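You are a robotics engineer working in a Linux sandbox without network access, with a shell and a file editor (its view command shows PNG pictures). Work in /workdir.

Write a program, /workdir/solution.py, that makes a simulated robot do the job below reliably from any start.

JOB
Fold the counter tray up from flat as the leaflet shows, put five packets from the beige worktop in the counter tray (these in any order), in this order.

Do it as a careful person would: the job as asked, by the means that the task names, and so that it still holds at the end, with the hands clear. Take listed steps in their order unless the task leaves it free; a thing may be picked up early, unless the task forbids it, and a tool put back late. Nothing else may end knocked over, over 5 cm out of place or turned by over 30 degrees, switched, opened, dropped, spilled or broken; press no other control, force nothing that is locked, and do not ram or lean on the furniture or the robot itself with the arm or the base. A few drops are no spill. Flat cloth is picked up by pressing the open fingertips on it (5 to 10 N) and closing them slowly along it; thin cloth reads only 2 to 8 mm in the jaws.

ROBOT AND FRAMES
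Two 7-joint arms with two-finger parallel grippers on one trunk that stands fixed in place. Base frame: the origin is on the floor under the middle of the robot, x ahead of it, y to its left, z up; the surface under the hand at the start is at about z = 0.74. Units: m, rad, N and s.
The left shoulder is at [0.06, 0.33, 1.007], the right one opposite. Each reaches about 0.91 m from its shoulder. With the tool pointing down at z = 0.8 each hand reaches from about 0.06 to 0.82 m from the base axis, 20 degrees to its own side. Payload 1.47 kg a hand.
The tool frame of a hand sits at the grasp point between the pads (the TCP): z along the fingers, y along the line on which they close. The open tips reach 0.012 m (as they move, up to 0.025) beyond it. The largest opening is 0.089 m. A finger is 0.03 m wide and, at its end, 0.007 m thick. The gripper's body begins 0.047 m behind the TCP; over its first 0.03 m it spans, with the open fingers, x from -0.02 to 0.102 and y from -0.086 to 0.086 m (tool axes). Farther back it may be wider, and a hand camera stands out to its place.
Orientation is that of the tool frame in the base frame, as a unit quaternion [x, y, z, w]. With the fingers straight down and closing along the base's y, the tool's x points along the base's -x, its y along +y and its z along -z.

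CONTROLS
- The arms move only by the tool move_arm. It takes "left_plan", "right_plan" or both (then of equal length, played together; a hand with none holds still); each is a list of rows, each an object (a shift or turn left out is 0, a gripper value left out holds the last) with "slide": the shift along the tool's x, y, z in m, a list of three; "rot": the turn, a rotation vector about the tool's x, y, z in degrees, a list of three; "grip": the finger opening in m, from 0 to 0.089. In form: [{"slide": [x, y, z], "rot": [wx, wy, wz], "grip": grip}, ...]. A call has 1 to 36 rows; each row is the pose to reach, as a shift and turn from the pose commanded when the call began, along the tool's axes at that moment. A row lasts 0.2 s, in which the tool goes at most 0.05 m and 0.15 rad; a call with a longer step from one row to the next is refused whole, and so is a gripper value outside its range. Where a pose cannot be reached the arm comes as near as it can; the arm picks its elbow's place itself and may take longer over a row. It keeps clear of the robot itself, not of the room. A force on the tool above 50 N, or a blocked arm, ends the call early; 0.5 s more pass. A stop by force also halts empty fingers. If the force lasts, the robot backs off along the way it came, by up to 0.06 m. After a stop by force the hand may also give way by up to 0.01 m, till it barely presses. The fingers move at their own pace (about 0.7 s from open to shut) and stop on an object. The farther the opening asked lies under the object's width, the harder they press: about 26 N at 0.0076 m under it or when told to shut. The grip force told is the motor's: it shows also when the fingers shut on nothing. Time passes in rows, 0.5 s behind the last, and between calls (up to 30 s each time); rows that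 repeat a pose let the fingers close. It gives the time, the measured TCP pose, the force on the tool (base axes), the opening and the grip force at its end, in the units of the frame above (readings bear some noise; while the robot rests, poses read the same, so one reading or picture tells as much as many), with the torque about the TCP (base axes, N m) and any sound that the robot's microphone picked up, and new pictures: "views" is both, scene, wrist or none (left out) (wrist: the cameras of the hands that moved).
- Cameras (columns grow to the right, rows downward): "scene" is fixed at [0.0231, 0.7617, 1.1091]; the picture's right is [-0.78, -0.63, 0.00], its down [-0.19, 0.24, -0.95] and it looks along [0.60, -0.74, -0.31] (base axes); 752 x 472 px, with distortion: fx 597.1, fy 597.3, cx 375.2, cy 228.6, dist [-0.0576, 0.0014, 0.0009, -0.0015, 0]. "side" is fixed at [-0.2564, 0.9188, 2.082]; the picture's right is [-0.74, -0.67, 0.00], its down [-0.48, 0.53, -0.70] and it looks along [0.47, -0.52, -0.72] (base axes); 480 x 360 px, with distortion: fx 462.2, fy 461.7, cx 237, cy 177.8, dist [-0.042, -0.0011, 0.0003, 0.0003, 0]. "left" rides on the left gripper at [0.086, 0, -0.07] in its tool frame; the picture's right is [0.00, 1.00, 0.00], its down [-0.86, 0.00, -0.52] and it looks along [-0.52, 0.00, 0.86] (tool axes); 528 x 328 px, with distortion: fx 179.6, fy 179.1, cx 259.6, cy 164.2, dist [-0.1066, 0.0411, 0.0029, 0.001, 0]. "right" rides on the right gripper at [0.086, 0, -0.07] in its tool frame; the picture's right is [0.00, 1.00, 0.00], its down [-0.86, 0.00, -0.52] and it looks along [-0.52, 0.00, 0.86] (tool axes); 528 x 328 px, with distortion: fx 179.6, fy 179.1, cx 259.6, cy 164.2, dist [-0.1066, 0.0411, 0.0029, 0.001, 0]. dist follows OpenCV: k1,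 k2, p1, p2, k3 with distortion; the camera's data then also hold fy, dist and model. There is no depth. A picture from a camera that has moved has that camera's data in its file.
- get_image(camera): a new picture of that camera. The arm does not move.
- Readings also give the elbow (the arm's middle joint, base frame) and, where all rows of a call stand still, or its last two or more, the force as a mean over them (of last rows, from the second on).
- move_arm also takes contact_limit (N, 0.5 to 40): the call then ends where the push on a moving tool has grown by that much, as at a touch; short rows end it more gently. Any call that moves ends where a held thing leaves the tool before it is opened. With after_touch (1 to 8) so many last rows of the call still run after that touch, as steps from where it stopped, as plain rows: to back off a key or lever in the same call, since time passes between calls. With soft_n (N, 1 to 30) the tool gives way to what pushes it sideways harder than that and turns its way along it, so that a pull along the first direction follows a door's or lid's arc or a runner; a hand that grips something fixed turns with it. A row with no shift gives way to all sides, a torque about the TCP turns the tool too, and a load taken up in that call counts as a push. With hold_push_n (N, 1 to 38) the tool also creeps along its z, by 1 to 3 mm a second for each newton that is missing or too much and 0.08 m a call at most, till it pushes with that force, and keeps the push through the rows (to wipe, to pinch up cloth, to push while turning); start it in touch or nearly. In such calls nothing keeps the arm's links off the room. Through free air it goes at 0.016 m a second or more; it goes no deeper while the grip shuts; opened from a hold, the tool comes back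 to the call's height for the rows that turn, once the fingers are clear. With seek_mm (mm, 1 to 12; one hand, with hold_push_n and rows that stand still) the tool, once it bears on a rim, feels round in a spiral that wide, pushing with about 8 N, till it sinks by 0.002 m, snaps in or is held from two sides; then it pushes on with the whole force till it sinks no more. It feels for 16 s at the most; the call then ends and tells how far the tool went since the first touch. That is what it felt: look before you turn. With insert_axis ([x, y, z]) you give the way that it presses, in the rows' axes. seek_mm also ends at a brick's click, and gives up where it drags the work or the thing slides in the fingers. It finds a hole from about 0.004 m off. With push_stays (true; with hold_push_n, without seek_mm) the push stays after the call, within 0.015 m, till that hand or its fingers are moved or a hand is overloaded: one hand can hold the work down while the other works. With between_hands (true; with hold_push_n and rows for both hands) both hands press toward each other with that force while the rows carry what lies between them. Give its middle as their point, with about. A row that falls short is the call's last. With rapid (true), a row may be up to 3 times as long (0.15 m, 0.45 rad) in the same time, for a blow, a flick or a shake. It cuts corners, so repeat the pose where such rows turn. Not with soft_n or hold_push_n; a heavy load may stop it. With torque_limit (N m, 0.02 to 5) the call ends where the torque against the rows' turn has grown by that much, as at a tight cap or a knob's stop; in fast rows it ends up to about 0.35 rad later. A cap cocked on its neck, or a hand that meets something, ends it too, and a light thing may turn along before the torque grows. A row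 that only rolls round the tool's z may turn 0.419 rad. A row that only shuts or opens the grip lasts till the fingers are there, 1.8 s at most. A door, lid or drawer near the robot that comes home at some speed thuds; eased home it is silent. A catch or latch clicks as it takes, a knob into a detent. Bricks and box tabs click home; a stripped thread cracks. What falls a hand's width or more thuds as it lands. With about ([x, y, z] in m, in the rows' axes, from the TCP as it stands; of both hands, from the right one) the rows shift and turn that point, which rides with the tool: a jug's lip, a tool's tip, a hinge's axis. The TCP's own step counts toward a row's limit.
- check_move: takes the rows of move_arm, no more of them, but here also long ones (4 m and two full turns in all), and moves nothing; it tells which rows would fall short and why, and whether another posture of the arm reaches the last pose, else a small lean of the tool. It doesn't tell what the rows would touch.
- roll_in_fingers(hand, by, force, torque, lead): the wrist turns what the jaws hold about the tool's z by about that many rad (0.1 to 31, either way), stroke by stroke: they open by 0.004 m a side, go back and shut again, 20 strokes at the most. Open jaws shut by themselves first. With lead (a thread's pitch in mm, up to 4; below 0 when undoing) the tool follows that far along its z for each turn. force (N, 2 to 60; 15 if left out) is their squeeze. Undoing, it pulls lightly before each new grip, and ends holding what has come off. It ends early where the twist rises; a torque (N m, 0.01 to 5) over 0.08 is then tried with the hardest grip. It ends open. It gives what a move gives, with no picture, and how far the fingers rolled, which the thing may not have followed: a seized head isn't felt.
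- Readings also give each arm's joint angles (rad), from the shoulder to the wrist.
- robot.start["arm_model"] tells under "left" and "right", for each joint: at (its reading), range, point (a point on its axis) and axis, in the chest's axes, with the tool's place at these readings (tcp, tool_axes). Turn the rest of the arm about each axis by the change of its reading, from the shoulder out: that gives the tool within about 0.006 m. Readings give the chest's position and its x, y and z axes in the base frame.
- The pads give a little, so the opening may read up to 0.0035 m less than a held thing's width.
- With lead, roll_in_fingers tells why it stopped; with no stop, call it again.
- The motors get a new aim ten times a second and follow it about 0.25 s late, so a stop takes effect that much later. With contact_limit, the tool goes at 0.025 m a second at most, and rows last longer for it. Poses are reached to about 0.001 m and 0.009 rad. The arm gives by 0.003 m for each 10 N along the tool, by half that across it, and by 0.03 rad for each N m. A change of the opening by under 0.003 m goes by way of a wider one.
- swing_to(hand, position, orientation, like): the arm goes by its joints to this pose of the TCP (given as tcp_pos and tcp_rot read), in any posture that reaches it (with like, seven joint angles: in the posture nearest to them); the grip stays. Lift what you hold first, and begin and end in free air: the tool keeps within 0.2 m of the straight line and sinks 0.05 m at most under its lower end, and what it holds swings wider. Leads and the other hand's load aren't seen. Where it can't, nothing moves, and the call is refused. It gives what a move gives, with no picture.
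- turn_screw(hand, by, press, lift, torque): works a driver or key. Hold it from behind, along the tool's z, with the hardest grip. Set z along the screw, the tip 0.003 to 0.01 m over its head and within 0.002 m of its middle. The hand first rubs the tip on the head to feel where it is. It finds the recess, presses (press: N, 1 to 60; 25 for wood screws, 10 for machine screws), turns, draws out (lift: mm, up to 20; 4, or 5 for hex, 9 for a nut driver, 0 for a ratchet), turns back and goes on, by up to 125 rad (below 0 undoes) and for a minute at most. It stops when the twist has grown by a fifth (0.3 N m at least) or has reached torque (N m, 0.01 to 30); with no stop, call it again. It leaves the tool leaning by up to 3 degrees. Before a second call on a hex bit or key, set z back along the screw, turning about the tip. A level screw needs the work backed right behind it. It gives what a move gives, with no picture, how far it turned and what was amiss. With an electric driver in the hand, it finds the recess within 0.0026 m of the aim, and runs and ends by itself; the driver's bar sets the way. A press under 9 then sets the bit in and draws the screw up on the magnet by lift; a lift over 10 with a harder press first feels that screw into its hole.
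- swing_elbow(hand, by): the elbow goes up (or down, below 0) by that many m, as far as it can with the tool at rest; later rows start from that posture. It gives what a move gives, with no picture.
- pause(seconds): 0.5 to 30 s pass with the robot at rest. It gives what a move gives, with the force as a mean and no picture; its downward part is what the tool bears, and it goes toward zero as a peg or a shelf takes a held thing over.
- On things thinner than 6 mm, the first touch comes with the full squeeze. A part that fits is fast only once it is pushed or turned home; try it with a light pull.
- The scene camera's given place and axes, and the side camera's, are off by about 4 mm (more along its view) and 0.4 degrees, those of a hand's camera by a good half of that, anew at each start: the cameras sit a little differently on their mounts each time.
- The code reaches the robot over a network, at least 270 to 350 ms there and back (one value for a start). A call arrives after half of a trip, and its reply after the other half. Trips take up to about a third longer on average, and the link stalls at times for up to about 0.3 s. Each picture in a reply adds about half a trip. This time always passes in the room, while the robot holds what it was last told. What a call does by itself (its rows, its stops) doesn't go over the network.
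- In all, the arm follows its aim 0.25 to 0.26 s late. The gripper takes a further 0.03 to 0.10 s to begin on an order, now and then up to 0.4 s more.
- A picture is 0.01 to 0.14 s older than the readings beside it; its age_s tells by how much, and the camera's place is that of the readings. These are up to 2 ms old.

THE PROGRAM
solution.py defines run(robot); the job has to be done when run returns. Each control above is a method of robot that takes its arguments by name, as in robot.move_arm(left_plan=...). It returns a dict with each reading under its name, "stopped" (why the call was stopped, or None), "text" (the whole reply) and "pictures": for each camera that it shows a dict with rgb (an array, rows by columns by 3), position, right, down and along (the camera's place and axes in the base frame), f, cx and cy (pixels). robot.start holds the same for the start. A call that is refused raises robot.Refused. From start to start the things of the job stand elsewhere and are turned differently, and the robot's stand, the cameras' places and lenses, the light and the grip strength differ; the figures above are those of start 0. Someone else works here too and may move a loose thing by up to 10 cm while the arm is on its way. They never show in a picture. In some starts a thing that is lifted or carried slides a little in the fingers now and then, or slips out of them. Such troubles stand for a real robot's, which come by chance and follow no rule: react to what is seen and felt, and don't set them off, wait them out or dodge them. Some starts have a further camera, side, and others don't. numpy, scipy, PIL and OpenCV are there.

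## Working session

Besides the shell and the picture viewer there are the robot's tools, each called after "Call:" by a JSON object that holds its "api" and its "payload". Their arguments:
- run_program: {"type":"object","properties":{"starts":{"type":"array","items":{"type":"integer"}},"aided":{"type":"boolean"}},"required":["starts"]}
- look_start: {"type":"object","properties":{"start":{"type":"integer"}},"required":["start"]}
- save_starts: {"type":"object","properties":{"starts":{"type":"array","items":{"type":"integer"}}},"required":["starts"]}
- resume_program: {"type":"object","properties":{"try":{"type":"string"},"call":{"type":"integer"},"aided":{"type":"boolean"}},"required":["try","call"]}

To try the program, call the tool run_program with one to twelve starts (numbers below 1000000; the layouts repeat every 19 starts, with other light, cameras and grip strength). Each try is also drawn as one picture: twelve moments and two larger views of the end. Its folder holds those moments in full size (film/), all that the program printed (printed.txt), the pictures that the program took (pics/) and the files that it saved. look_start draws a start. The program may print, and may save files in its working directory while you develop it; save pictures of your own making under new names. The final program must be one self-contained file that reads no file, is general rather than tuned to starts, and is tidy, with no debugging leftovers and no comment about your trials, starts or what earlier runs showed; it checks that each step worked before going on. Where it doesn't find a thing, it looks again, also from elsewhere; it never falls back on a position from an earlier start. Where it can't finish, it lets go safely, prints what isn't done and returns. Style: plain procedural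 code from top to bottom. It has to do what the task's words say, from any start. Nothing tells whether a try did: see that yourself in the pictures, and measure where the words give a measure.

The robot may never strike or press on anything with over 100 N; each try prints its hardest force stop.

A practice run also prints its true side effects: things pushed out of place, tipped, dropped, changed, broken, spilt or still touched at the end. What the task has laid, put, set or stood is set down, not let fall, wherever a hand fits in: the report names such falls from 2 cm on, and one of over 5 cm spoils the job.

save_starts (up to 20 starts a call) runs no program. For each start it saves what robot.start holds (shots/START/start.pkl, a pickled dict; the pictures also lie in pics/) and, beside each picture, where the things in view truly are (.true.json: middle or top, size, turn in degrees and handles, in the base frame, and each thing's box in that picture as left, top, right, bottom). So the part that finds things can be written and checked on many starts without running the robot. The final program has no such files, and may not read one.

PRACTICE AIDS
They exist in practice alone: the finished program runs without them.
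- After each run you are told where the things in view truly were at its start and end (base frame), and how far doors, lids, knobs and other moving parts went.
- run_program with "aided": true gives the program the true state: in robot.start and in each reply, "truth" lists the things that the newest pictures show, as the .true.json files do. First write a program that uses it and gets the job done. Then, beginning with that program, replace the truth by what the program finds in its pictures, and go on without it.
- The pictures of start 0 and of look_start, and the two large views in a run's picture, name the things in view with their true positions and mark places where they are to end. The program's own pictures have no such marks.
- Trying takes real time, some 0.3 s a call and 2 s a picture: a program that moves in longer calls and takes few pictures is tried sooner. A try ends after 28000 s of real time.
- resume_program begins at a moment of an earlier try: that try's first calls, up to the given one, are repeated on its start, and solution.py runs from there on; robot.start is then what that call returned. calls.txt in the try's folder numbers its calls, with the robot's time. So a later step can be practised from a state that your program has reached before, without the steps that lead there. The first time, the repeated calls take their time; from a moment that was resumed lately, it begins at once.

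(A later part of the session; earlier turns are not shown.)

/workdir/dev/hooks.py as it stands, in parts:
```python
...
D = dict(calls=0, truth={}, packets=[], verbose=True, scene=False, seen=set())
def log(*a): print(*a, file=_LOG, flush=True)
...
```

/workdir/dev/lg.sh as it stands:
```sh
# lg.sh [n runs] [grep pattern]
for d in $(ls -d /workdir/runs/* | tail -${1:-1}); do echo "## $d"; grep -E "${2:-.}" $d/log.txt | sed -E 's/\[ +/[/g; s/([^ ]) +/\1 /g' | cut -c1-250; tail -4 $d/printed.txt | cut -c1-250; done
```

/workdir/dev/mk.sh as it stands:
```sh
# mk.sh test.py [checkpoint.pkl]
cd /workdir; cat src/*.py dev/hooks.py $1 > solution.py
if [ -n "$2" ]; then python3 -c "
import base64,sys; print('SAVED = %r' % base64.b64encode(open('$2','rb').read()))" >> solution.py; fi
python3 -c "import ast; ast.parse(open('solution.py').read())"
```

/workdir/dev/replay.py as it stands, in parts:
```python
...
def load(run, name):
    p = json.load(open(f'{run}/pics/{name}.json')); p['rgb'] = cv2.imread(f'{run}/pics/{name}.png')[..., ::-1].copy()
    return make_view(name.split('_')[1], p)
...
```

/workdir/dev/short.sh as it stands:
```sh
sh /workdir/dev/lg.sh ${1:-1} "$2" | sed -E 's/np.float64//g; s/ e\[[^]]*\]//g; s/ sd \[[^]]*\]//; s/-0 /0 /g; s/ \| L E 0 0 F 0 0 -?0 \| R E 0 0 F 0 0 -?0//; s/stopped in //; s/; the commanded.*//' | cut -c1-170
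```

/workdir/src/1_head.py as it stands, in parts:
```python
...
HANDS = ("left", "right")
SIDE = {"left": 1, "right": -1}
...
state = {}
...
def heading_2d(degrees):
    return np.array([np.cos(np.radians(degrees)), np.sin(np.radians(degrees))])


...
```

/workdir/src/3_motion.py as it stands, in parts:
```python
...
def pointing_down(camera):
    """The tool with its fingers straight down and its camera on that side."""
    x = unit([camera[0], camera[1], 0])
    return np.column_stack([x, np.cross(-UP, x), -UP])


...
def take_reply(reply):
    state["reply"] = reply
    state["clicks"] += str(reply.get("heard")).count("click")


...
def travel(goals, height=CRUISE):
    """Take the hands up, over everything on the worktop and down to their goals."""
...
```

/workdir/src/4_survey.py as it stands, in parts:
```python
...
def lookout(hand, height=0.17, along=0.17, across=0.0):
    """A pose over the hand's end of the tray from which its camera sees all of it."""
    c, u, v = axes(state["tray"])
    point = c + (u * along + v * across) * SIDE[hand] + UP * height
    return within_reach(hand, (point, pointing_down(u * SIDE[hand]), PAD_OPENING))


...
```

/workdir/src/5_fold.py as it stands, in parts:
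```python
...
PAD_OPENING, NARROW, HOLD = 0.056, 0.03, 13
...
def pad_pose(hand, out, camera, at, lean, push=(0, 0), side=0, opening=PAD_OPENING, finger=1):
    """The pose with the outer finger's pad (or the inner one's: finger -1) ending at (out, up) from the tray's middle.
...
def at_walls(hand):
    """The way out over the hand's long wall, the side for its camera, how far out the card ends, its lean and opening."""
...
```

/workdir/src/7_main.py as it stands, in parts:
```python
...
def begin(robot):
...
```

```bash
cd /workdir && sh dev/short.sh 12 'STOP.*(limit)|FAIL|REACH|NOFIT|inside' | cut -c1-260
```

```text
## /workdir/runs/131_start104
  inside 5 [1 0 2] [-1 -2 0] [-2 -4 0] [0 3 3] [-1 0 2]
The tray is folded and locked, and five packets lie in it.
## /workdir/runs/131_start105
  inside 5 [1 -2 5] [1 -3 1] [-3 0 3] [1 -1 26] [1 -2 0]
The tray is folded and locked, and five packets lie in it.
## /workdir/runs/131_start108
FAILED 384 a packet slipped out of the fingers [('fill_tray', 1292), ('stow', 1277), ('set_down', 1126)] W 86 86 | L E 90 90 F 90 95 84 | R E 90 90 F 90 94 86
  inside 4 [0 2 1] [-1 -3 1] [-1 3 -1] [-3 -1 -17]
FAILED 416 a packet slipped out of the fingers [('fill_tray', 1292), ('stow', 1277), ('set_down', 1126)] W 86 86 | L E 90 90 F 90 95 84 | R E 90 90 F 90 94 86
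  inside 4 [-1 2 0] [1 2 -1] [-2 -1 13] [-1 0 -18]
  inside 5 [0 2 0] [-1 0 7] [-1 3 0] [-2 2 -1] [-2 -1 -14]
The tray is folded and locked, and five packets lie in it.
## /workdir/runs/131_start110
      REACH left hand out of reach, approached as far as the arm can: row 7 (row 7: the arm would meet the other arm; short by 0.014 m and 0.0 rad)
FAILED 367 a packet slipped out of the fingers [('fill_tray', 1292), ('stow', 1277), ('set_down', 1126)] W 88 86 | L E 90 90 F 90 93 86 | R E 90 90 F 90 94 85
  inside 4 [0 2 0] [-1 1 -1] [1 3 0] [-1 -4 -1]
  inside 5 [1 2 1] [-1 -4 0] [-1 1 0] [0 -3 -1] [-8 -5 25]
The tray is folded and locked, and five packets lie in it.
## /workdir/runs/131_start111
  inside 5 [-2 -1 0] [0 -4 -1] [2 2 2] [-3 1 -4] [-2 -3 0]
The tray is folded and locked, and five packets lie in it.
## /workdir/runs/131_start112
      REACH left hand out of reach, approached as far as the arm can: row 7 (row 7: joint 1 at its end (1 is at the shoulder); short by 0.029 m and 0.052 rad)
      REACH left hand out of reach, approached as far as the arm can: row 1 (row 1: joint 1 at its end (1 is at the shoulder); short by 0.032 m and 0.052 rad)
FAILED 134 a pose was out of reach [('fold_walls', 894), ('pry', 849), ('flank', 835), ('travel', 571)] W 88 0 | L E -12 0 F 0 0 0 | R E -12 0 F 0 0 0
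      REACH left hand out of reach, approached as far as the arm can: row 7 (row 7: joint 1 at its end (1 is at the shoulder); short by 0.008 m and 0.017 rad)
      REACH left hand out of reach, approached as far as the arm can: row 1 (row 1: joint 1 at its end (1 is at the shoulder); short by 0.01 m and 0.017 rad)
FAILED 177 a pose was out of reach [('fold_walls', 894), ('pry', 849), ('flank', 835), ('travel', 571)] W 88 0 | L E -12 0 F 0 0 0 | R E -12 0 F 0 0 0
      REACH left hand out of reach, approached as far as the arm can: row 7 (row 7: joint 1 at its end (1 is at the shoulder); short by 0.01 m and 0.017 rad)
      REACH left hand out of reach, approached as far as the arm can: row 1 (row 1: joint 1 at its end (1 is at the shoulder); short by 0.012 m and 0.017 rad)
FAILED 201 a pose was out of reach [('fold_walls', 894), ('pry', 849), ('flank', 835), ('travel', 571)] W 88 0 | L E -12 0 F 0 0 0 | R E -12 0 F 0 0 0
FAILED 498 a packet slipped out of the fingers [('fill_tray', 1292), ('stow', 1277), ('set_down', 1126)] W 90 86 | L E 90 90 F 90 94 86 | R E 90 90 F 90 94 85
      REACH left hand out of reach, approached as far as the arm can: row 1 (row 1: joint 1 at its end (1 is at the shoulder); short by 0.016 m and 0.0 rad)
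      REACH left hand out of reach, approached as far as the arm can: row 1 (row 1: joint 1 at its end (1 is at the shoulder); short by 0.008 m and 0.017 rad)
  inside 3 [1 -2 -1] [0 -2 8] [-1 0 -3]
      REACH left hand out of reach, approached as far as the arm can: row 1 (row 1: joint 1 at its end (1 is at the shoulder); short by 0.004 m and 0.0 rad)
      REACH left hand out of reach, approached as far as the arm can: row 1 (row 1: joint 1 at its end (1 is at the shoulder); short by 0.006 m and 0.0 rad)
      REACH left hand out of reach, approached as far as the arm can: row 3 (row 3: joint 1 at its end (1 is at the shoulder); short by 0.009 m and 0.0 rad)
      REACH left hand out of reach, approached as far as the arm can: row 2 (row 2: joint 1 at its end (1 is at the shoulder); short by 0.008 m and 0.0 rad)
FAILED 538 a pose was out of reach [('fill_tray', 1292), ('stow', 1277), ('set_down', 1132), ('move', 1412)] W 90 86 | L E 90 90 F 90 93 86 | R E 90 90 F 90 94 85
  inside 4 [-3 -2 10] [0 -2 7] [1 -3 -2] [-1 -1 -2]
  inside 5 [1 -2 -1] [-8 1 -17] [1 -7 3] [-1 -1 5] [-1 0 -5]
The tray is folded and locked, and five packets lie in it.
## /workdir/runs/131_start113
FAILED 29 the fingers closed on no packet [('make_room', 1215), ('g', 1421), ('park', 1156), ('pick', 1115)] W 0 0
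  inside 5 [1 -2 0] [-1 -2 -1] [0 1 -22] [-3 3 28] [-8 0 0]
The tray is folded and locked, and five packets lie in it.
## /workdir/runs/131_start114
  inside 5 [1 2 1] [-5 3 -4] [0 -1 -9] [0 -2 -1] [3 2 0]
The tray is folded and locked, and five packets lie in it.
## /workdir/runs/131_start115
  inside 5 [1 0 0] [1 2 0] [-2 -3 3] [-1 1 2] [-2 -2 2]
The tray is folded and locked, and five packets lie in it.
## /workdir/runs/131_start116
  inside 5 [-1 2 0] [0 -3 1] [-3 2 -22] [-1 3 0] [0 -4 -1]
The tray is folded and locked, and five packets lie in it.
## /workdir/runs/131_start117
FAILED 172 something was in the hand's way [('make_room', 1215), ('g', 1421), ('park', 1156), ('pick', 1111)] W 88 85 | L E -13 -1 F 0 0 0 | R E -13 -1 F 0 0 0
  inside 5 [1 3 2] [-1 2 -18] [1 2 0] [1 0 -14] [-1 -1 0]
The tray is folded and locked, and five packets lie in it.
## /workdir/runs/131_start118
FAILED 17 the fingers closed on no packet [('make_room', 1215), ('g', 1421), ('park', 1156), ('pick', 1115)] W 0 0
FAILED 388 a packet slipped out of the fingers [('fill_tray', 1292), ('stow', 1277), ('set_down', 1126)] W 89 86 | L E 90 90 F 90 91 88 | R E 90 90 F 90 94 85
  inside 2 [-7 5 -1] [0 2 -7]
FAILED 449 a packet slipped out of the fingers [('fill_tray', 1292), ('stow', 1277), ('set_down', 1126)] W 89 86 | L E 90 90 F 90 91 88 | R E 90 90 F 90 94 85
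  inside 4 [-1 -3 -2] [0 4 2] [0 4 0] [-7 4 0]
  inside 5 [0 3 1] [0 4 0] [-1 -4 -1] [-1 2 -10] [0 3 -1]
The tray is folded and locked, and five packets lie in it.
```

View /workdir/runs/131_start112/film.png

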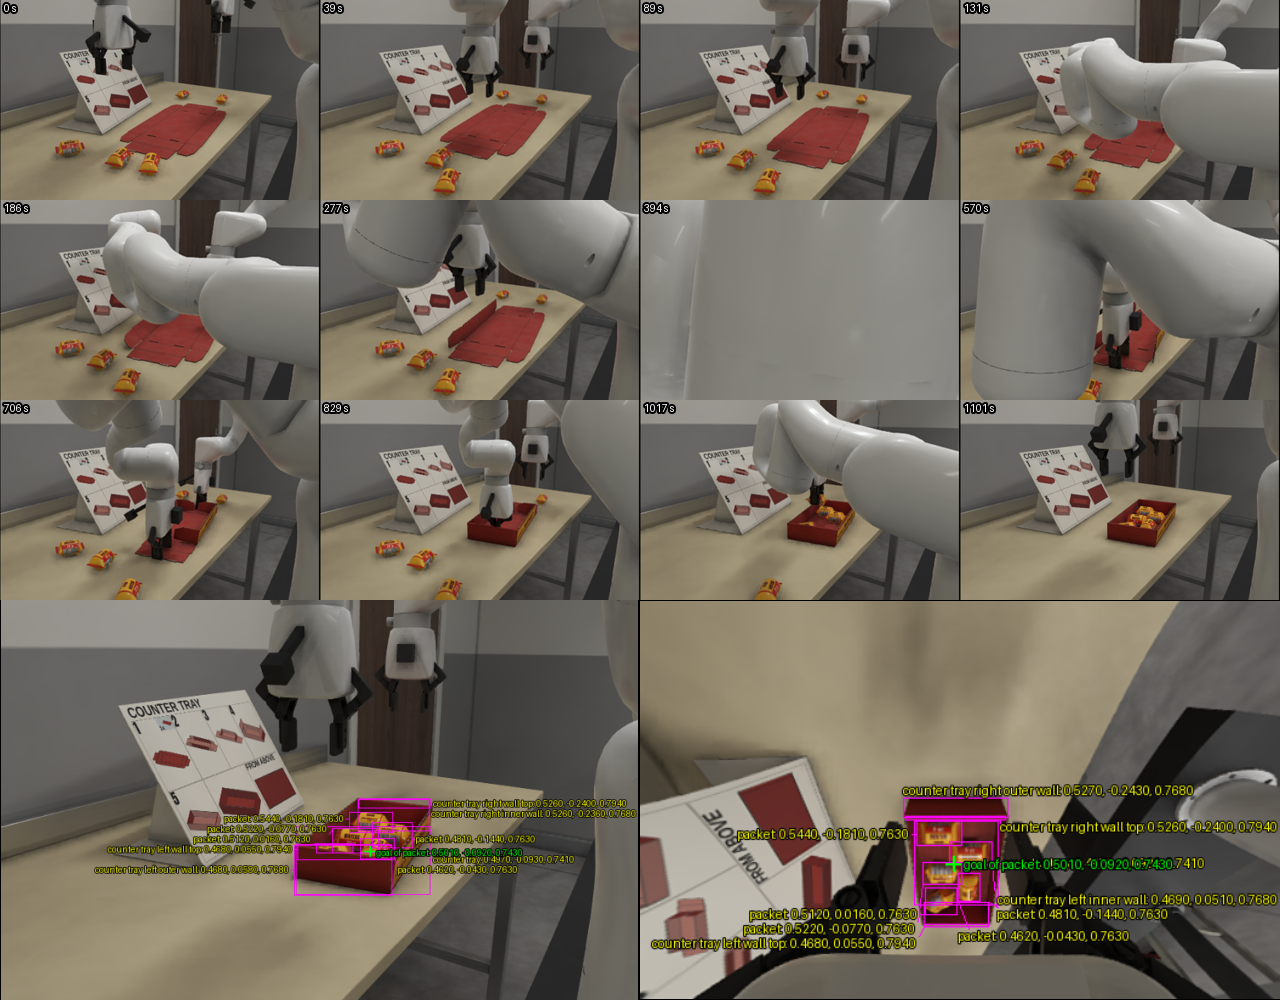

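Call:
{"api": "save_starts", "payload": {"starts": [100,101,102,103,104,105,106,107,108,109,110,111,112,113,114,115,116,117,118,74]}}

```text
shots/100: start.pkl, pics/000_scene.true.json, pics/000_right.true.json, pics/000_left.true.json, pics/000_side.true.json
shots/101: start.pkl, pics/000_scene.true.json, pics/000_right.true.json, pics/000_left.true.json, pics/000_side.true.json
shots/102: start.pkl, pics/000_scene.true.json, pics/000_right.true.json, pics/000_left.true.json, pics/000_side.true.json
shots/103: start.pkl, pics/000_scene.true.json, pics/000_right.true.json, pics/000_left.true.json, pics/000_side.true.json
shots/104: start.pkl, pics/000_scene.true.json, pics/000_right.true.json, pics/000_left.true.json, pics/000_side.true.json
shots/105: start.pkl, pics/000_scene.true.json, pics/000_right.true.json, pics/000_left.true.json, pics/000_side.true.json
shots/106: start.pkl, pics/000_scene.true.json, pics/000_right.true.json, pics/000_left.true.json, pics/000_side.true.json
shots/107: start.pkl, pics/000_scene.true.json, pics/000_right.true.json, pics/000_left.true.json, pics/000_side.true.json
shots/108: start.pkl, pics/000_scene.true.json, pics/000_right.true.json, pics/000_left.true.json, pics/000_side.true.json
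shots/109: start.pkl, pics/000_scene.true.json, pics/000_right.true.json, pics/000_left.true.json, pics/000_side.true.json
shots/110: start.pkl, pics/000_scene.true.json, pics/000_right.true.json, pics/000_left.true.json, pics/000_side.true.json
shots/111: start.pkl, pics/000_scene.true.json, pics/000_right.true.json, pics/000_left.true.json, pics/000_side.true.json
shots/112: start.pkl, pics/000_scene.true.json, pics/000_right.true.json, pics/000_left.true.json, pics/000_side.true.json
shots/113: start.pkl, pics/000_scene.true.json, pics/000_right.true.json, pics/000_left.true.json, pics/000_side.true.json
shots/114: start.pkl, pics/000_scene.true.json, pics/000_right.true.json, pics/000_left.true.json, pics/000_side.true.json
shots/115: start.pkl, pics/000_scene.true.json, pics/000_right.true.json, pics/000_left.true.json, pics/000_side.true.json
shots/116: start.pkl, pics/000_scene.true.json, pics/000_right.true.json, pics/000_left.true.json, pics/000_side.true.json
shots/117: start.pkl, pics/000_scene.true.json, pics/000_right.true.json, pics/000_left.true.json, pics/000_side.true.json
shots/118: start.pkl, pics/000_scene.true.json, pics/000_right.true.json, pics/000_left.true.json, pics/000_side.true.json
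shots/74: start.pkl, pics/000_scene.true.json, pics/000_right.true.json, pics/000_left.true.json, pics/000_side.true.json
```

```bash
cd /workdir && python3 - <<'EOF'
import pickle,glob,numpy as np
np.set_printoptions(precision=2,suppress=True,linewidth=220)
for n in sorted(int(p.split('/')[1]) for p in glob.glob('shots/*')):
    s=pickle.load(open(f'shots/{n}/start.pkl','rb'))
    print(n,n%19,*[np.array(s[h+k]) for h in ('left','right') for k in ('_joint angles','_elbow')])
print(s['arm_model']['left']['range'])
EOF
grep -n "joint 1 at" -l runs/*/log.txt | tr '\n' ' '; grep -E 'working|located|FAILED|==' runs/131_start112/log.txt | cut -c1-110 | head -40
```

```text
0 0 [ 0.56 -0.61 -0.29  2.24 -0.17  1.5  -2.81] [-0.04  0.41  1.28] [ 0.97 -0.18 -0.45  1.97 -0.08  1.33 -2.6 ] [ 0.08 -0.35  1.3 ]
1 1 [-0.59 -0.28 -0.3   2.1  -0.08  1.31  2.29] [0.02 0.33 1.3 ] [ 0.49 -0.01  0.09  1.86  0.    1.3  -2.56] [ 0.1 -0.3  1.3]
2 2 [ 0.68 -0.26 -0.25  2.17 -0.07  1.22 -2.68] [0.05 0.35 1.3 ] [ 1.44 -0.41 -0.9   2.17 -0.33  1.25 -2.44] [ 0.09 -0.42  1.29]
3 3 [-1.63  0.83  1.9   2.1  -0.78  1.43 -2.6 ] [0.1  0.54 1.22] [ 0.66 -0.21  0.01  1.93  0.    1.42 -2.47] [ 0.05 -0.33  1.3 ]
4 4 [ 1.27 -0.53 -0.89  2.15 -0.41  1.36 -2.59] [0.06 0.46 1.28] [ 0.75 -0.13 -0.23  1.96 -0.03  1.31 -2.62] [ 0.07 -0.33  1.31]
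5 5 [ 1.19 -0.26 -0.65  2.01 -0.16  1.34 -2.55] [0.08 0.37 1.3 ] [ 1.83 -0.7  -1.22  2.1  -0.67  1.38 -2.29] [ 0.15 -0.49  1.24]
6 6 [-0.86 -0.31  0.53  2.08  0.16  1.34  2.75] [0.05 0.27 1.3 ] [ 0.46 -0.02  0.1   2.01  0.    1.15 -2.58] [ 0.1 -0.3  1.3]
7 7 [ 1.01 -0.73 -0.57  2.21 -0.37  1.57 -2.58] [-0.    0.48  1.25] [ 0.75 -0.23 -0.07  2.01 -0.02  1.35 -2.46] [ 0.05 -0.34  1.3 ]
8 8 [ 0.67 -0.34 -0.28  2.24 -0.1   1.24 -2.71] [0.03 0.37 1.3 ] [ 1.44 -0.42 -0.86  2.09 -0.32  1.35 -2.45] [ 0.08 -0.42  1.29]
9 9 [-1.43 -0.42  1.    1.9   0.35  1.49  2.64] [0.09 0.23 1.28] [ 0.51 -0.    0.07  1.96  0.    1.19 -2.56] [ 0.11 -0.3   1.3 ]
10 10 [ 1.76 -0.55 -1.26  2.03 -0.54  1.34 -2.45] [0.13 0.46 1.26] [ 1.44 -0.43 -0.89  2.15 -0.34  1.28 -2.44] [ 0.09 -0.43  1.29]
11 11 [ 1.32 -0.34 -0.89  2.09 -0.28  1.28 -2.6 ] [0.08 0.41 1.29] [ 1.4  -0.58 -0.83  2.15 -0.42  1.42 -2.41] [ 0.08 -0.46  1.27]
12 12 [ 1.52 -0.55 -1.13  2.15 -0.52  1.28 -2.53] [0.1  0.46 1.27] [ 0.81 -0.28 -0.15  2.01 -0.04  1.41 -2.47] [ 0.05 -0.36  1.3 ]
13 13 [ 0.68 -0.3  -0.26  2.12 -0.08  1.32 -2.69] [0.04 0.37 1.3 ] [ 1.43 -0.46 -0.87  2.15 -0.36  1.32 -2.44] [ 0.09 -0.44  1.29]
14 14 [ 0.9  -0.44 -0.68  2.15 -0.28  1.35 -2.81] [0.03 0.42 1.29] [ 0.54  0.02  0.07  1.84 -0.    1.27 -2.54] [ 0.11 -0.29  1.3 ]
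15 15 [ 0.62 -0.13 -0.3   2.15 -0.04  1.11 -2.81] [0.08 0.33 1.3 ] [ 1.43 -0.52 -0.84  2.1  -0.39  1.42 -2.42] [ 0.08 -0.45  1.28]
16 16 [ 1.06 -0.58 -0.59  2.14 -0.31  1.51 -2.57] [0.02 0.45 1.27] [ 1.44 -0.43 -0.86  2.09 -0.33  1.36 -2.44] [ 0.09 -0.43  1.29]
17 17 [ 0.04  0.06  0.22  1.93 -0.01  1.16 -2.88] [0.13 0.32 1.3 ] [ 1.31 -0.74 -0.72  2.14 -0.46  1.6  -2.43] [ 0.05 -0.5   1.25]
18 18 [-0.45 -0.27 -0.42  2.24 -0.12  1.15  2.33] [0.02 0.34 1.3 ] [ 0.47 -0.09  0.05  1.99  0.    1.24 -2.62] [ 0.08 -0.32  1.3 ]
74 17 [ 0.48 -0.09  0.05  1.98  0.    1.25 -2.62] [0.08 0.32 1.3 ] [ 1.42 -0.49 -0.88  2.2  -0.39  1.28 -2.43] [ 0.08 -0.44  1.28]
100 5 [ 0.47 -0.09  0.04  2.08  0.    1.15 -2.63] [0.08 0.32 1.3 ] [ 1.53 -0.8  -0.88  2.05 -0.59  1.66 -2.37] [ 0.1  -0.52  1.24]
101 6 [-1.46 -0.47  0.96  1.94  0.38  1.49  2.56] [0.09 0.22 1.28] [ 0.46  0.08  0.2   1.71 -0.02  1.35 -2.48] [ 0.12 -0.29  1.29]
102 7 [ 1.34 -0.56 -0.82  2.23 -0.41  1.33 -2.44] [0.07 0.46 1.27] [ 0.46 -0.07  0.07  1.95  0.01  1.27 -2.61] [ 0.09 -0.31  1.3 ]
103 8 [ 0.68 -0.28 -0.26  2.2  -0.07  1.21 -2.68] [0.04 0.36 1.3 ] [ 1.07 -0.42 -0.4   2.11 -0.16  1.42 -2.42] [ 0.04 -0.41  1.29]
104 9 [-1.09 -0.27  0.03  2.1   0.01  1.31  2.07] [0.05 0.31 1.31] [ 0.64 -0.15  0.07  1.93  0.01  1.36 -2.44] [ 0.06 -0.32  1.3 ]
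105 10 [ 0.66 -0.38 -0.28  2.17 -0.1   1.35 -2.72] [0.02 0.38 1.3 ] [-0.5   0.38  0.86  1.65 -0.3   1.25 -2.72] [ 0.2  -0.36  1.26]
106 11 [ 0.69 -0.24 -0.24  2.11 -0.06  1.26 -2.67] [0.05 0.35 1.3 ] [ 1.45 -0.4  -0.88  2.12 -0.32  1.3  -2.45] [ 0.09 -0.42  1.29]
107 12 [ 0.68 -0.29 -0.26  2.17 -0.07  1.25 -2.68] [0.04 0.36 1.3 ] [ 0.39 -0.02  0.07  1.87  0.    1.29 -2.68] [ 0.1  -0.31  1.3 ]
108 13 [ 0.69 -0.27 -0.25  2.05 -0.07  1.35 -2.68] [0.04 0.36 1.3 ] [ 0.94 -0.16 -0.43  2.06 -0.07  1.23 -2.6 ] [ 0.08 -0.34  1.3 ]
109 14 [ 0.98 -0.33 -0.76  2.23 -0.24  1.17 -2.79] [0.06 0.4  1.3 ] [ 0.45 -0.06  0.07  2.09  0.01  1.11 -2.62] [ 0.09 -0.31  1.3 ]
110 15 [ 0.7  -0.13 -0.21  2.14 -0.03  1.13 -2.63] [0.08 0.33 1.3 ] [ 1.46 -0.47 -0.86  2.07 -0.36  1.4  -2.42] [ 0.09 -0.43  1.29]
111 16 [ 0.69 -0.25 -0.25  2.07 -0.06  1.31 -2.67] [0.05 0.36 1.3 ] [ 0.72 -0.13 -0.23  2.14 -0.03  1.13 -2.63] [ 0.08 -0.33  1.3 ]
112 17 [ 2.18 -0.61 -1.62  1.8  -0.63  1.35 -2.44] [0.2  0.44 1.25] [ 1.42 -0.51 -0.81  2.02 -0.36  1.5  -2.44] [ 0.08 -0.45  1.28]
113 18 [-0.44 -0.29 -0.41  2.03 -0.12  1.38  2.34] [0.02 0.33 1.3 ] [ 0.51 -0.1   0.01  2.05  0.    1.19 -2.63] [ 0.08 -0.32  1.3 ]
114 0 [ 1.12 -0.45 -0.74  2.01 -0.3   1.48 -2.68] [0.05 0.43 1.29] [ 1.07 -0.36 -0.39  2.05 -0.14  1.43 -2.41] [ 0.05 -0.39  1.3 ]
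115 1 [ 1.12 -0.49 -0.72  2.04 -0.31  1.48 -2.65] [0.05 0.44 1.28] [ 0.51 -0.1   0.01  1.98  0.    1.26 -2.62] [ 0.08 -0.32  1.3 ]
116 2 [ 0.65 -0.41 -0.28  2.16 -0.11  1.38 -2.73] [0.01 0.39 1.3 ] [ 0.95 -0.18 -0.44  2.04 -0.08  1.27 -2.6 ] [ 0.07 -0.35  1.3 ]
117 3 [ 1.24 -0.56 -0.92  2.12 -0.44  1.4  -2.66] [0.06 0.46 1.27] [ 0.84 -0.31 -0.19  2.04 -0.06  1.41 -2.47] [ 0.04 -0.37  1.3 ]
118 4 [ 0.69 -0.27 -0.25  2.13 -0.07  1.28 -2.68] [0.05 0.36 1.3 ] [ 0.73 -0.13 -0.23  2.09 -0.03  1.18 -2.63] [ 0.08 -0.33  1.3 ]
[[-3.05433, 3.05433], [-2.02458, 2.05949], [-3.05433, 3.05433], [-0.05236, 3.15905], [-3.05433, 3.05433], [-1.65806, 3.10669], [-3.05433, 3.05433]]
runs/131_start112/log.txt == g W ? 0 | L E 0 0 F 0 0 0 | R E ? 0 F 0 0 0 call 12 t=16
  working place [485 -70  11] left
  located 35 [ 522 -101    7] err [ 0.5 -0.2 -0.5] share 1.00 sd [0.2 0.3 0.1] wall-1=0 wall1=0 || W ? 0 | L E
  located 52 [485 -72  11] err [-0.2 -0.1  0.3] share 1.00 sd [0.2 0.3 0.1] wall-1=0 wall1=0 || W ? 0 | L E 0 
  working place [485 -72  11] left
  located 55 [485 -72  11] err [-0.2 -0.2  0.3] share 0.99 sd [0.2 0.2 0.1] wall-1=0 wall1=0 || W ? 0 | L E 0 
== make_room W ? 0 | L E 0 0 F 0 0 0 | R E 0 0 F -0 -0 0 call 55 t=92
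  located 75 [496 -70  12] err [ 0.6  0.6 -0.4] share 1.00 sd [0.3 0.2 0.1] wall-1=0 wall1=8 || W 10 0 | L E 0
  located 95 [496 -70  12] err [-0.  -0.3 -0.4] share 1.00 sd [0.2 0.2 0.1] wall-1=0 wall1=23 || W 28 0 | L E 
  located 114 [504 -70  11] err [ 0.5  0.2 -0.6] share 1.00 sd [0.2 0.2 0.1] wall-1=0 wall1=43 || W 46 0 | L E
  located 132 [501 -70  12] err [-0.   0.  -0.1] share 1.00 sd [0.3 0.2 0.1] ear1-1=-12 ear11=-13 wall-1=0 wal
FAILED 134 a pose was out of reach [('fold_walls', 894), ('pry', 849), ('flank', 835), ('travel', 571)] W 88 0
  located 141 [501 -70  12] err [-0.4  0.1 -0.1] share 1.00 sd [0.4 0.2 0.1] ear-1-1=-4 ear-11=1 ear1-1=-12 ea
  working place [490 -60  16] left
  located 156 [501 -70  12] err [-0.2  0.  -0.2] share 1.00 sd [0.3 0.3 0.1] wall-1=-0 wall1=87 || W 88 0 | L 
  located 172 [490 -60  16] err [ 0.9 -0.2 -0.4] share 1.00 sd [0.3 0.2 0.1] wall-1=-0 wall1=87 || W 88 0 | L 
  working place [490 -60  16] left
  located 175 [490 -60  16] err [ 0.9 -0.4 -0.4] share 1.00 sd [0.3 0.2 0.1] wall-1=-0 wall1=87 || W 88 0 | L 
FAILED 177 a pose was out of reach [('fold_walls', 894), ('pry', 849), ('flank', 835), ('travel', 571)] W 88 0
  located 183 [490 -60  16] err [ 0.7 -0.  -0.4] share 0.99 sd [0.3 0.2 0.1] ear-1-1=-1 ear-11=-5 ear1-1=-12 e
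  working place [490 -60  16] left
  located 199 [490 -60  16] err [ 0.9 -0.1 -0.4] share 0.99 sd [0.3 0.2 0.1] wall-1=-0 wall1=87 || W 88 0 | L 
FAILED 201 a pose was out of reach [('fold_walls', 894), ('pry', 849), ('flank', 835), ('travel', 571)] W 88 0
  located 207 [490 -60  16] err [ 0.6 -0.3 -0.4] share 0.99 sd [0.3 0.3 0.1] ear-1-1=-0 ear-11=-5 ear1-1=-12 e
  working place [495 -30  13] left
  located 233 [490 -60  16] err [ 0.7 -0.2 -0.4] share 0.99 sd [0.3 0.2 0.1] wall-1=-1 wall1=87 || W 88 0 | L 
  located 250 [495 -30  13] err [ 0.5  0.5 -0.3] share 1.00 sd [0.3 0.2 0.1] wall-1=-1 wall1=87 || W 88 0 | L 
  working place [495 -30  13] left
  located 253 [495 -30  13] err [ 0.7  0.4 -0.3] share 1.00 sd [0.3 0.2 0.1] wall-1=-1 wall1=87 || W 88 0 | L 
  located 269 [491 -29  14] err [ 0.8 -0.5 -0.5] share 0.98 sd [0.3 0.2 0.1] wall-1=18 wall1=87 || W 88 19 | L
  located 284 [482 -31  14] err [ 0.6 -0.3 -0.4] share 0.99 sd [0.3 0.2 0.1] wall-1=35 wall1=88 || W 88 39 | L
  located 300 [481 -32  15] err [-0.2  0.  -0.4] share 1.00 sd [0.3 0.3 0.1] ear-1-1=-9 ear-11=-9 wall-1=86 wa
== fold_walls W 88 87 | L E -12 -8 F 0 0 -0 | R E -12 -8 F 0 0 0 call 300 t=548
  working place [ 500 -100   11] left
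  located 303 [481 -32  15] err [-0.2 -0.  -0.4] share 1.00 sd [0.3 0.2 0.1] wall-1=86 wall1=87 || W 88 87 | L
  located 320 [501 -99  11] err [-0.3 -0.3  0.2] share 1.00 sd [0.3 0.2 0.1] wall-1=86 wall1=87 || W 88 87 | L
  working place [501 -99  11] left
  located 323 [501 -99  11] err [-0.2 -0.3  0.2] share 1.00 sd [0.3 0.2 0.1] wall-1=86 wall1=87 || W 88 87 | L
== make_room W 88 87 | L E -12 -8 F 0 -0 0 | R E -12 -8 F 0 -0 0 call 323 t=581
  located 343 [ 500 -100   12] err [ 0.6 -0.6 -0.5] share 1.00 sd [0.3 0.2 0.1] ear-11=86 ear11=86 wall-1=83 w
```

```bash
cd /workdir && cat > dev/t.py <<'EOF'
D['verbose']=False
def J(tag):
    r=state['reply']
    log(tag.ljust(12), *['%s %s elbow %s' % (h[0], np.round(np.degrees(r[h+'_joint angles'])).astype(int), np.round(np.array(r[h+'_elbow'])*100).astype(int)) for h in HANDS])
def run(robot):
    begin(robot); J('start')
    state['tray']=np.array([0.5,-0.07,0.2]); 
    x,y=0.47,-0.07
    for camera in (150, 75, 0, -90):
        travel({hand: (np.array([x, y + side * 0.23, 0.94]), pointing_down(heading_2d(-side * camera)), PAD_OPENING) for hand, side in SIDE.items()}); J('cam %d'%camera)
    for k in range(2):
        travel({hand: lookout(hand) for hand in HANDS}); J('lookout')
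        for state['back'] in HANDS:
            try:
                travel({hand: pad_pose(hand,*at_walls(hand)[:2],(0.137,0.12),4.5,side=6) for hand in HANDS}); J('walls '+state['back'])
            except Failed as e: J('fail')
            travel({hand: lookout(hand) for hand in HANDS}); J('lookout')
        if k==0:
            for h in HANDS:
                try:
                    take_reply(state['robot'].swing_elbow(hand=h, by=0.3)); log(state['reply']['text'][:300].split('\n')[0])
                except robot.Refused as e: log('refused', e)
            J('elbow up')
EOF
sh dev/mk.sh dev/t.py
```

```text
(no output)
```

Call:
{"api": "run_program", "payload": {"starts": [112,3,100], "aided": true}}

```text
start 112: the program ran to its end; ended at 38 s after 16 calls; force stops 0; side effects: none; picture: runs/133_start112/film.png
truly, at the start (base frame, m): counter tray middle [0.522, -0.101, 0.741], turned -83.0 degrees; packet middle [0.662, 0.278, 0.76], turned -122.0 degrees; counter tray inside top [0.526, -0.101, 0.743], turned -83.0 degrees; packet middle [0.495, -0.452, 0.76], turned -83.0 degrees; packet middle [0.689, -0.425, 0.76], turned -98.0 degrees; packet middle [0.424, 0.224, 0.76], turned -64.0 degrees; packet middle [0.507, 0.244, 0.76], turned -77.0 degrees; counter tray left inner wall middle [0.494, 0.136, 0.741], turned to 0.0 degrees (shut 90.0, open 0.0); counter tray left wall top middle [0.498, 0.107, 0.741], turned to 0.0 degrees (shut 90.0, open 0.0); counter tray left back ear middle [0.602, 0.094, 0.741], turned to 0.0 degrees (shut 90.0, open 0.0); counter tray left outer wall middle [0.501, 0.078, 0.741], turned to 0.0 degrees (shut 90.0, open 0.0); counter tray left front ear middle [0.4, 0.07, 0.741],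 turned to 0.0 degrees (shut 90.0, open 0.0); counter tray front wall middle [0.42, -0.113, 0.741], turned to 0.0 degrees (shut 90.0, open 0.0); counter tray right front ear middle [0.443, -0.296, 0.741], turned to 0.0 degrees (shut 90.0, open 0.0); counter tray right outer wall middle [0.544, -0.28, 0.741], turned to 0.0 degrees (shut 90.0, open 0.0); counter tray right wall top middle [0.547, -0.31, 0.741], turned to 0.0 degrees (shut 90.0, open 0.0)
truly, at the end (base frame, m): counter tray middle [0.522, -0.101, 0.741], turned -83.0 degrees; packet middle [0.662, 0.278, 0.76], turned -122.0 degrees; counter tray inside top [0.526, -0.101, 0.743], turned -83.0 degrees; packet middle [0.495, -0.452, 0.76], turned -83.0 degrees; packet middle [0.689, -0.425, 0.76], turned -98.0 degrees; packet middle [0.424, 0.224, 0.76], turned -64.0 degrees; packet middle [0.507, 0.244, 0.76], turned -77.0 degrees; counter tray left wall top middle [0.498, 0.107, 0.741], turned to 0.0 degrees (shut 90.0, open 0.0); counter tray left outer wall middle [0.501, 0.078, 0.741], turned to 0.0 degrees (shut 90.0, open 0.0); counter tray right outer wall middle [0.544, -0.28, 0.741], turned to 0.0 degrees (shut 90.0, open 0.0); counter tray left inner wall middle [0.494, 0.136, 0.741], turned to 0.0 degrees (shut 90.0, open 0.0); counter tray left front ear middle [0.4, 0.07, 0.741], turned to 0.0 degrees (shut 90.0, open 0.0); counter tray right wall top middle [0.547, -0.31, 0.741], turned to 0.0 degrees (shut 90.0, open 0.0); counter tray right inner wall middle [0.551, -0.339, 0.741], turned to 0.0 degrees (shut 90.0, open 0.0); counter tray right front ear middle [0.443, -0.296, 0.741], turned to 0.0 degrees (shut 90.0, open 0.0); counter tray right back ear middle [0.645, -0.272,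 0.741], turned to 0.0 degrees (shut 90.0, open 0.0)
truly, parts that move: counter tray left inner wall turns from 90 (shut) to 0 (open) degrees: 0 at the start, 0 to 0 on the way, 0 at the end; counter tray left wall top turns from 90 (shut) to 0 (open) degrees: 0 at the start, 0 to 0 on the way, 0 at the end; counter tray left back ear turns from 90 (shut) to 0 (open) degrees: 0 at the start, 0 to 0 on the way, 0 at the end; counter tray left outer wall turns from 90 (shut) to 0 (open) degrees: 0 at the start, 0 to 0 on the way, 0 at the end; counter tray left front ear turns from 90 (shut) to 0 (open) degrees: 0 at the start, 0 to 0 on the way, 0 at the end; counter tray front wall turns from 90 (shut) to 0 (open) degrees: 0 at the start, 0 to 0 on the way, 0 at the end; counter tray right front ear turns from 90 (shut) to 0 (open) degrees: 0 at the start, 0 to 0 on the way, 0 at the end; counter tray right outer wall turns from 90 (shut) to 0 (open) degrees: 0 at the start, 0 to 0 on the way, 0 at the end

start 3: the program ran to its end; ended at 42 s after 19 calls; force stops 0; side effects: none; picture: runs/133_start3/film.png
truly, at the start (base frame, m): counter tray middle [0.597, 0.04, 0.741], turned -113.0 degrees; packet middle [0.455, 0.416, 0.76], turned -97.0 degrees; counter tray inside top [0.6, 0.039, 0.743], turned -113.0 degrees; packet middle [0.553, 0.356, 0.76], turned -106.0 degrees; packet middle [0.565, -0.295, 0.76], turned -85.0 degrees; packet middle [0.472, -0.268, 0.76], turned -111.0 degrees; packet middle [0.695, 0.38, 0.76], turned -88.0 degrees; counter tray left front ear middle [0.574, 0.25, 0.741], turned to 0.0 degrees (shut 90.0, open 0.0); counter tray left inner wall middle [0.689, 0.261, 0.741], turned to 0.0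 degrees (shut 90.0, open 0.0); counter tray left wall top middle [0.677, 0.234, 0.741], turned to 0.0 degrees (shut 90.0, open 0.0); counter tray left outer wall middle [0.666, 0.206, 0.741], turned to 0.0 degrees (shut 90.0, open 0.0); counter tray right front ear middle [0.432, -0.091, 0.741], turned to 0.0 degrees (shut 90.0, open 0.0); counter tray front wall middle [0.501, 0.08, 0.741], turned to 0.0 degrees (shut 90.0, open 0.0); counter tray right outer wall middle [0.527, -0.126, 0.741], turned to 0.0 degrees (shut 90.0, open 0.0); counter tray right wall top middle [0.516, -0.153, 0.741], turned to 0.0 degrees (shut 90.0, open 0.0); counter tray right inner wall middle [0.505, -0.181, 0.741], turned to 0.0 degrees (shut 90.0, open 0.0)
truly, at the end (base frame, m): counter tray middle [0.597, 0.04, 0.741], turned -113.0 degrees; packet middle [0.455, 0.416, 0.76], turned -97.0 degrees; counter tray inside top [0.6, 0.039, 0.743], turned -113.0 degrees; packet middle [0.553, 0.356, 0.76], turned -106.0 degrees; packet middle [0.565, -0.295, 0.76], turned -85.0 degrees; packet middle [0.472, -0.268, 0.76], turned -111.0 degrees; packet middle [0.695, 0.38, 0.76], turned -88.0 degrees; counter tray front wall middle [0.501, 0.08, 0.741], turned to 0.0 degrees (shut 90.0, open 0.0); counter tray right inner wall middle [0.505, -0.181, 0.741], turned to 0.0 degrees (shut 90.0, open 0.0); counter tray right wall top middle [0.516, -0.153, 0.741], turned to 0.0 degrees (shut 90.0, open 0.0); counter tray right back ear middle [0.62, -0.169, 0.741], turned to 0.0 degrees (shut 90.0, open 0.0); counter tray right outer wall middle [0.527, -0.126, 0.741], turned to 0.0 degrees (shut 90.0, open 0.0); counter tray right front ear middle [0.432, -0.091, 0.741], turned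 to 0.0 degrees (shut 90.0, open 0.0); counter tray left front ear middle [0.574, 0.25, 0.741], turned to 0.0 degrees (shut 90.0, open 0.0); counter tray left outer wall middle [0.666, 0.206, 0.741], turned to 0.0 degrees (shut 90.0, open 0.0); counter tray back wall middle [0.692, 0.001, 0.741], turned to 0.0 degrees (shut 90.0, open 0.0)
truly, parts that move: counter tray left front ear turns from 90 (shut) to 0 (open) degrees: 0 at the start, 0 to 0 on the way, 0 at the end; counter tray left inner wall turns from 90 (shut) to 0 (open) degrees: 0 at the start, 0 to 0 on the way, 0 at the end; counter tray left wall top turns from 90 (shut) to 0 (open) degrees: 0 at the start, 0 to 0 on the way, 0 at the end; counter tray left outer wall turns from 90 (shut) to 0 (open) degrees: 0 at the start, 0 to 0 on the way, 0 at the end; counter tray right front ear turns from 90 (shut) to 0 (open) degrees: 0 at the start, 0 to 0 on the way, 0 at the end; counter tray front wall turns from 90 (shut) to 0 (open) degrees: 0 at the start, 0 to 0 on the way, 0 at the end; counter tray right outer wall turns from 90 (shut) to 0 (open) degrees: 0 at the start, 0 to 0 on the way, 0 at the end; counter tray right wall top turns from 90 (shut) to 0 (open) degrees: 0 at the start, 0 to 0 on the way, 0 at the end

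start 100: the program ran to its end; ended at 40 s after 16 calls; force stops 0; side effects: none; picture: runs/133_start100/film.png
truly, at the start (base frame, m): counter tray middle [0.54, -0.093, 0.741], turned 94.0 degrees; packet middle [0.535, 0.248, 0.76], turned -84.0 degrees; counter tray inside top [0.536, -0.094, 0.743], turned 94.0 degrees; packet middle [0.393, -0.398, 0.76], turned -114.0 degrees; packet middle [0.364, 0.252, 0.76], turned -87.0 degrees; packet middle [0.497, -0.447, 0.76], turned -79.0 degrees; packet middle [0.688, 0.205, 0.76], turned -97.0 degrees; counter tray right back ear middle [0.424, 0.082, 0.741], turned to 0.0 degrees (shut 90.0, open 0.0); counter tray right wall top middle [0.524, 0.116, 0.741], turned to 0.0 degrees (shut 90.0, open 0.0); counter tray right inner wall middle [0.521, 0.145, 0.741], turned to 0.0 degrees (shut 90.0, open 0.0); counter tray right outer wall middle [0.526, 0.086, 0.741], turned to 0.0 degrees (shut 90.0, open 0.0); counter tray right front ear middle [0.627, 0.098, 0.741], turned to 0.0 degrees (shut 90.0, open 0.0); counter tray back wall middle [0.437, -0.102, 0.741], turned to 0.0 degrees (shut 90.0, open 0.0); counter tray left back ear middle [0.453, -0.285, 0.741], turned to 0.0 degrees (shut 90.0, open 0.0); counter tray left outer wall middle [0.554, -0.273, 0.741], turned to 0.0 degrees (shut 90.0, open 0.0); counter tray front wall middle [0.643, -0.085, 0.741], turned to 0.0 degrees (shut 90.0, open 0.0)
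truly, at the end (base frame, m): counter tray middle [0.54, -0.093, 0.741], turned 94.0 degrees; packet middle [0.535, 0.248, 0.76], turned -84.0 degrees; counter tray inside top [0.536, -0.094, 0.743], turned 94.0 degrees; packet middle [0.393, -0.398, 0.76], turned -114.0 degrees; packet middle [0.364, 0.252, 0.76], turned -87.0 degrees; packet middle [0.497, -0.447, 0.76], turned -79.0 degrees; packet middle [0.688, 0.205, 0.76], turned -97.0 degrees; counter tray left outer wall middle [0.554, -0.273, 0.741], turned to 0.0 degrees (shut 90.0, open 0.0); counter tray right back ear middle [0.424, 0.082, 0.741], turned to 0.0 degrees (shut 90.0, open 0.0); counter tray right wall top middle [0.524, 0.116, 0.741], turned to 0.0 degrees (shut 90.0, open 0.0); counter tray right outer wall middle [0.526, 0.086, 0.741], turned to 0.0 degrees (shut 90.0, open 0.0); counter tray left wall top middle [0.556, -0.303, 0.741], turned to 0.0 degrees (shut 90.0, open 0.0); counter tray right inner wall middle [0.521, 0.145, 0.741], turned to 0.0 degrees (shut 90.0, open 0.0); counter tray left back ear middle [0.453, -0.285, 0.741], turned to 0.0 degrees (shut 90.0, open 0.0); counter tray left inner wall middle [0.559, -0.332, 0.741], turned to 0.0 degrees (shut 90.0, open 0.0); counter tray left front ear middle [0.656, -0.269, 0.741], turned to 0.0 degrees (shut 90.0, open 0.0)
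truly, parts that move: counter tray right back ear turns from 90 (shut) to 0 (open) degrees: 0 at the start, 0 to 0 on the way, 0 at the end; counter tray right wall top turns from 90 (shut) to 0 (open) degrees: 0 at the start, 0 to 0 on the way, 0 at the end; counter tray right inner wall turns from 90 (shut) to 0 (open) degrees: 0 at the start, 0 to 0 on the way, 0 at the end; counter tray right outer wall turns from 90 (shut) to 0 (open) degrees: 0 at the start, 0 to 0 on the way, 0 at the end; counter tray right front ear turns from 90 (shut) to 0 (open) degrees: 0 at the start, 0 to 0 on the way, 0 at the end; counter tray back wall turns from 90 (shut) to 0 (open) degrees: 0 at the start, 0 to 0 on the way, 0 at the end; counter tray left back ear turns from 90 (shut) to 0 (open) degrees: 0 at the start, 0 to 0 on the way, 0 at the end; counter tray left outer wall turns from 90 (shut) to 0 (open) degrees: 0 at the start, 0 to 0 on the way, 0 at the end
```

```bash
cd /workdir && for d in runs/132_*; do echo $d; cut -c1-170 $d/log.txt; done
```

```text
runs/132_*cut: 'runs/132_*/log.txt': No such file or directory
```

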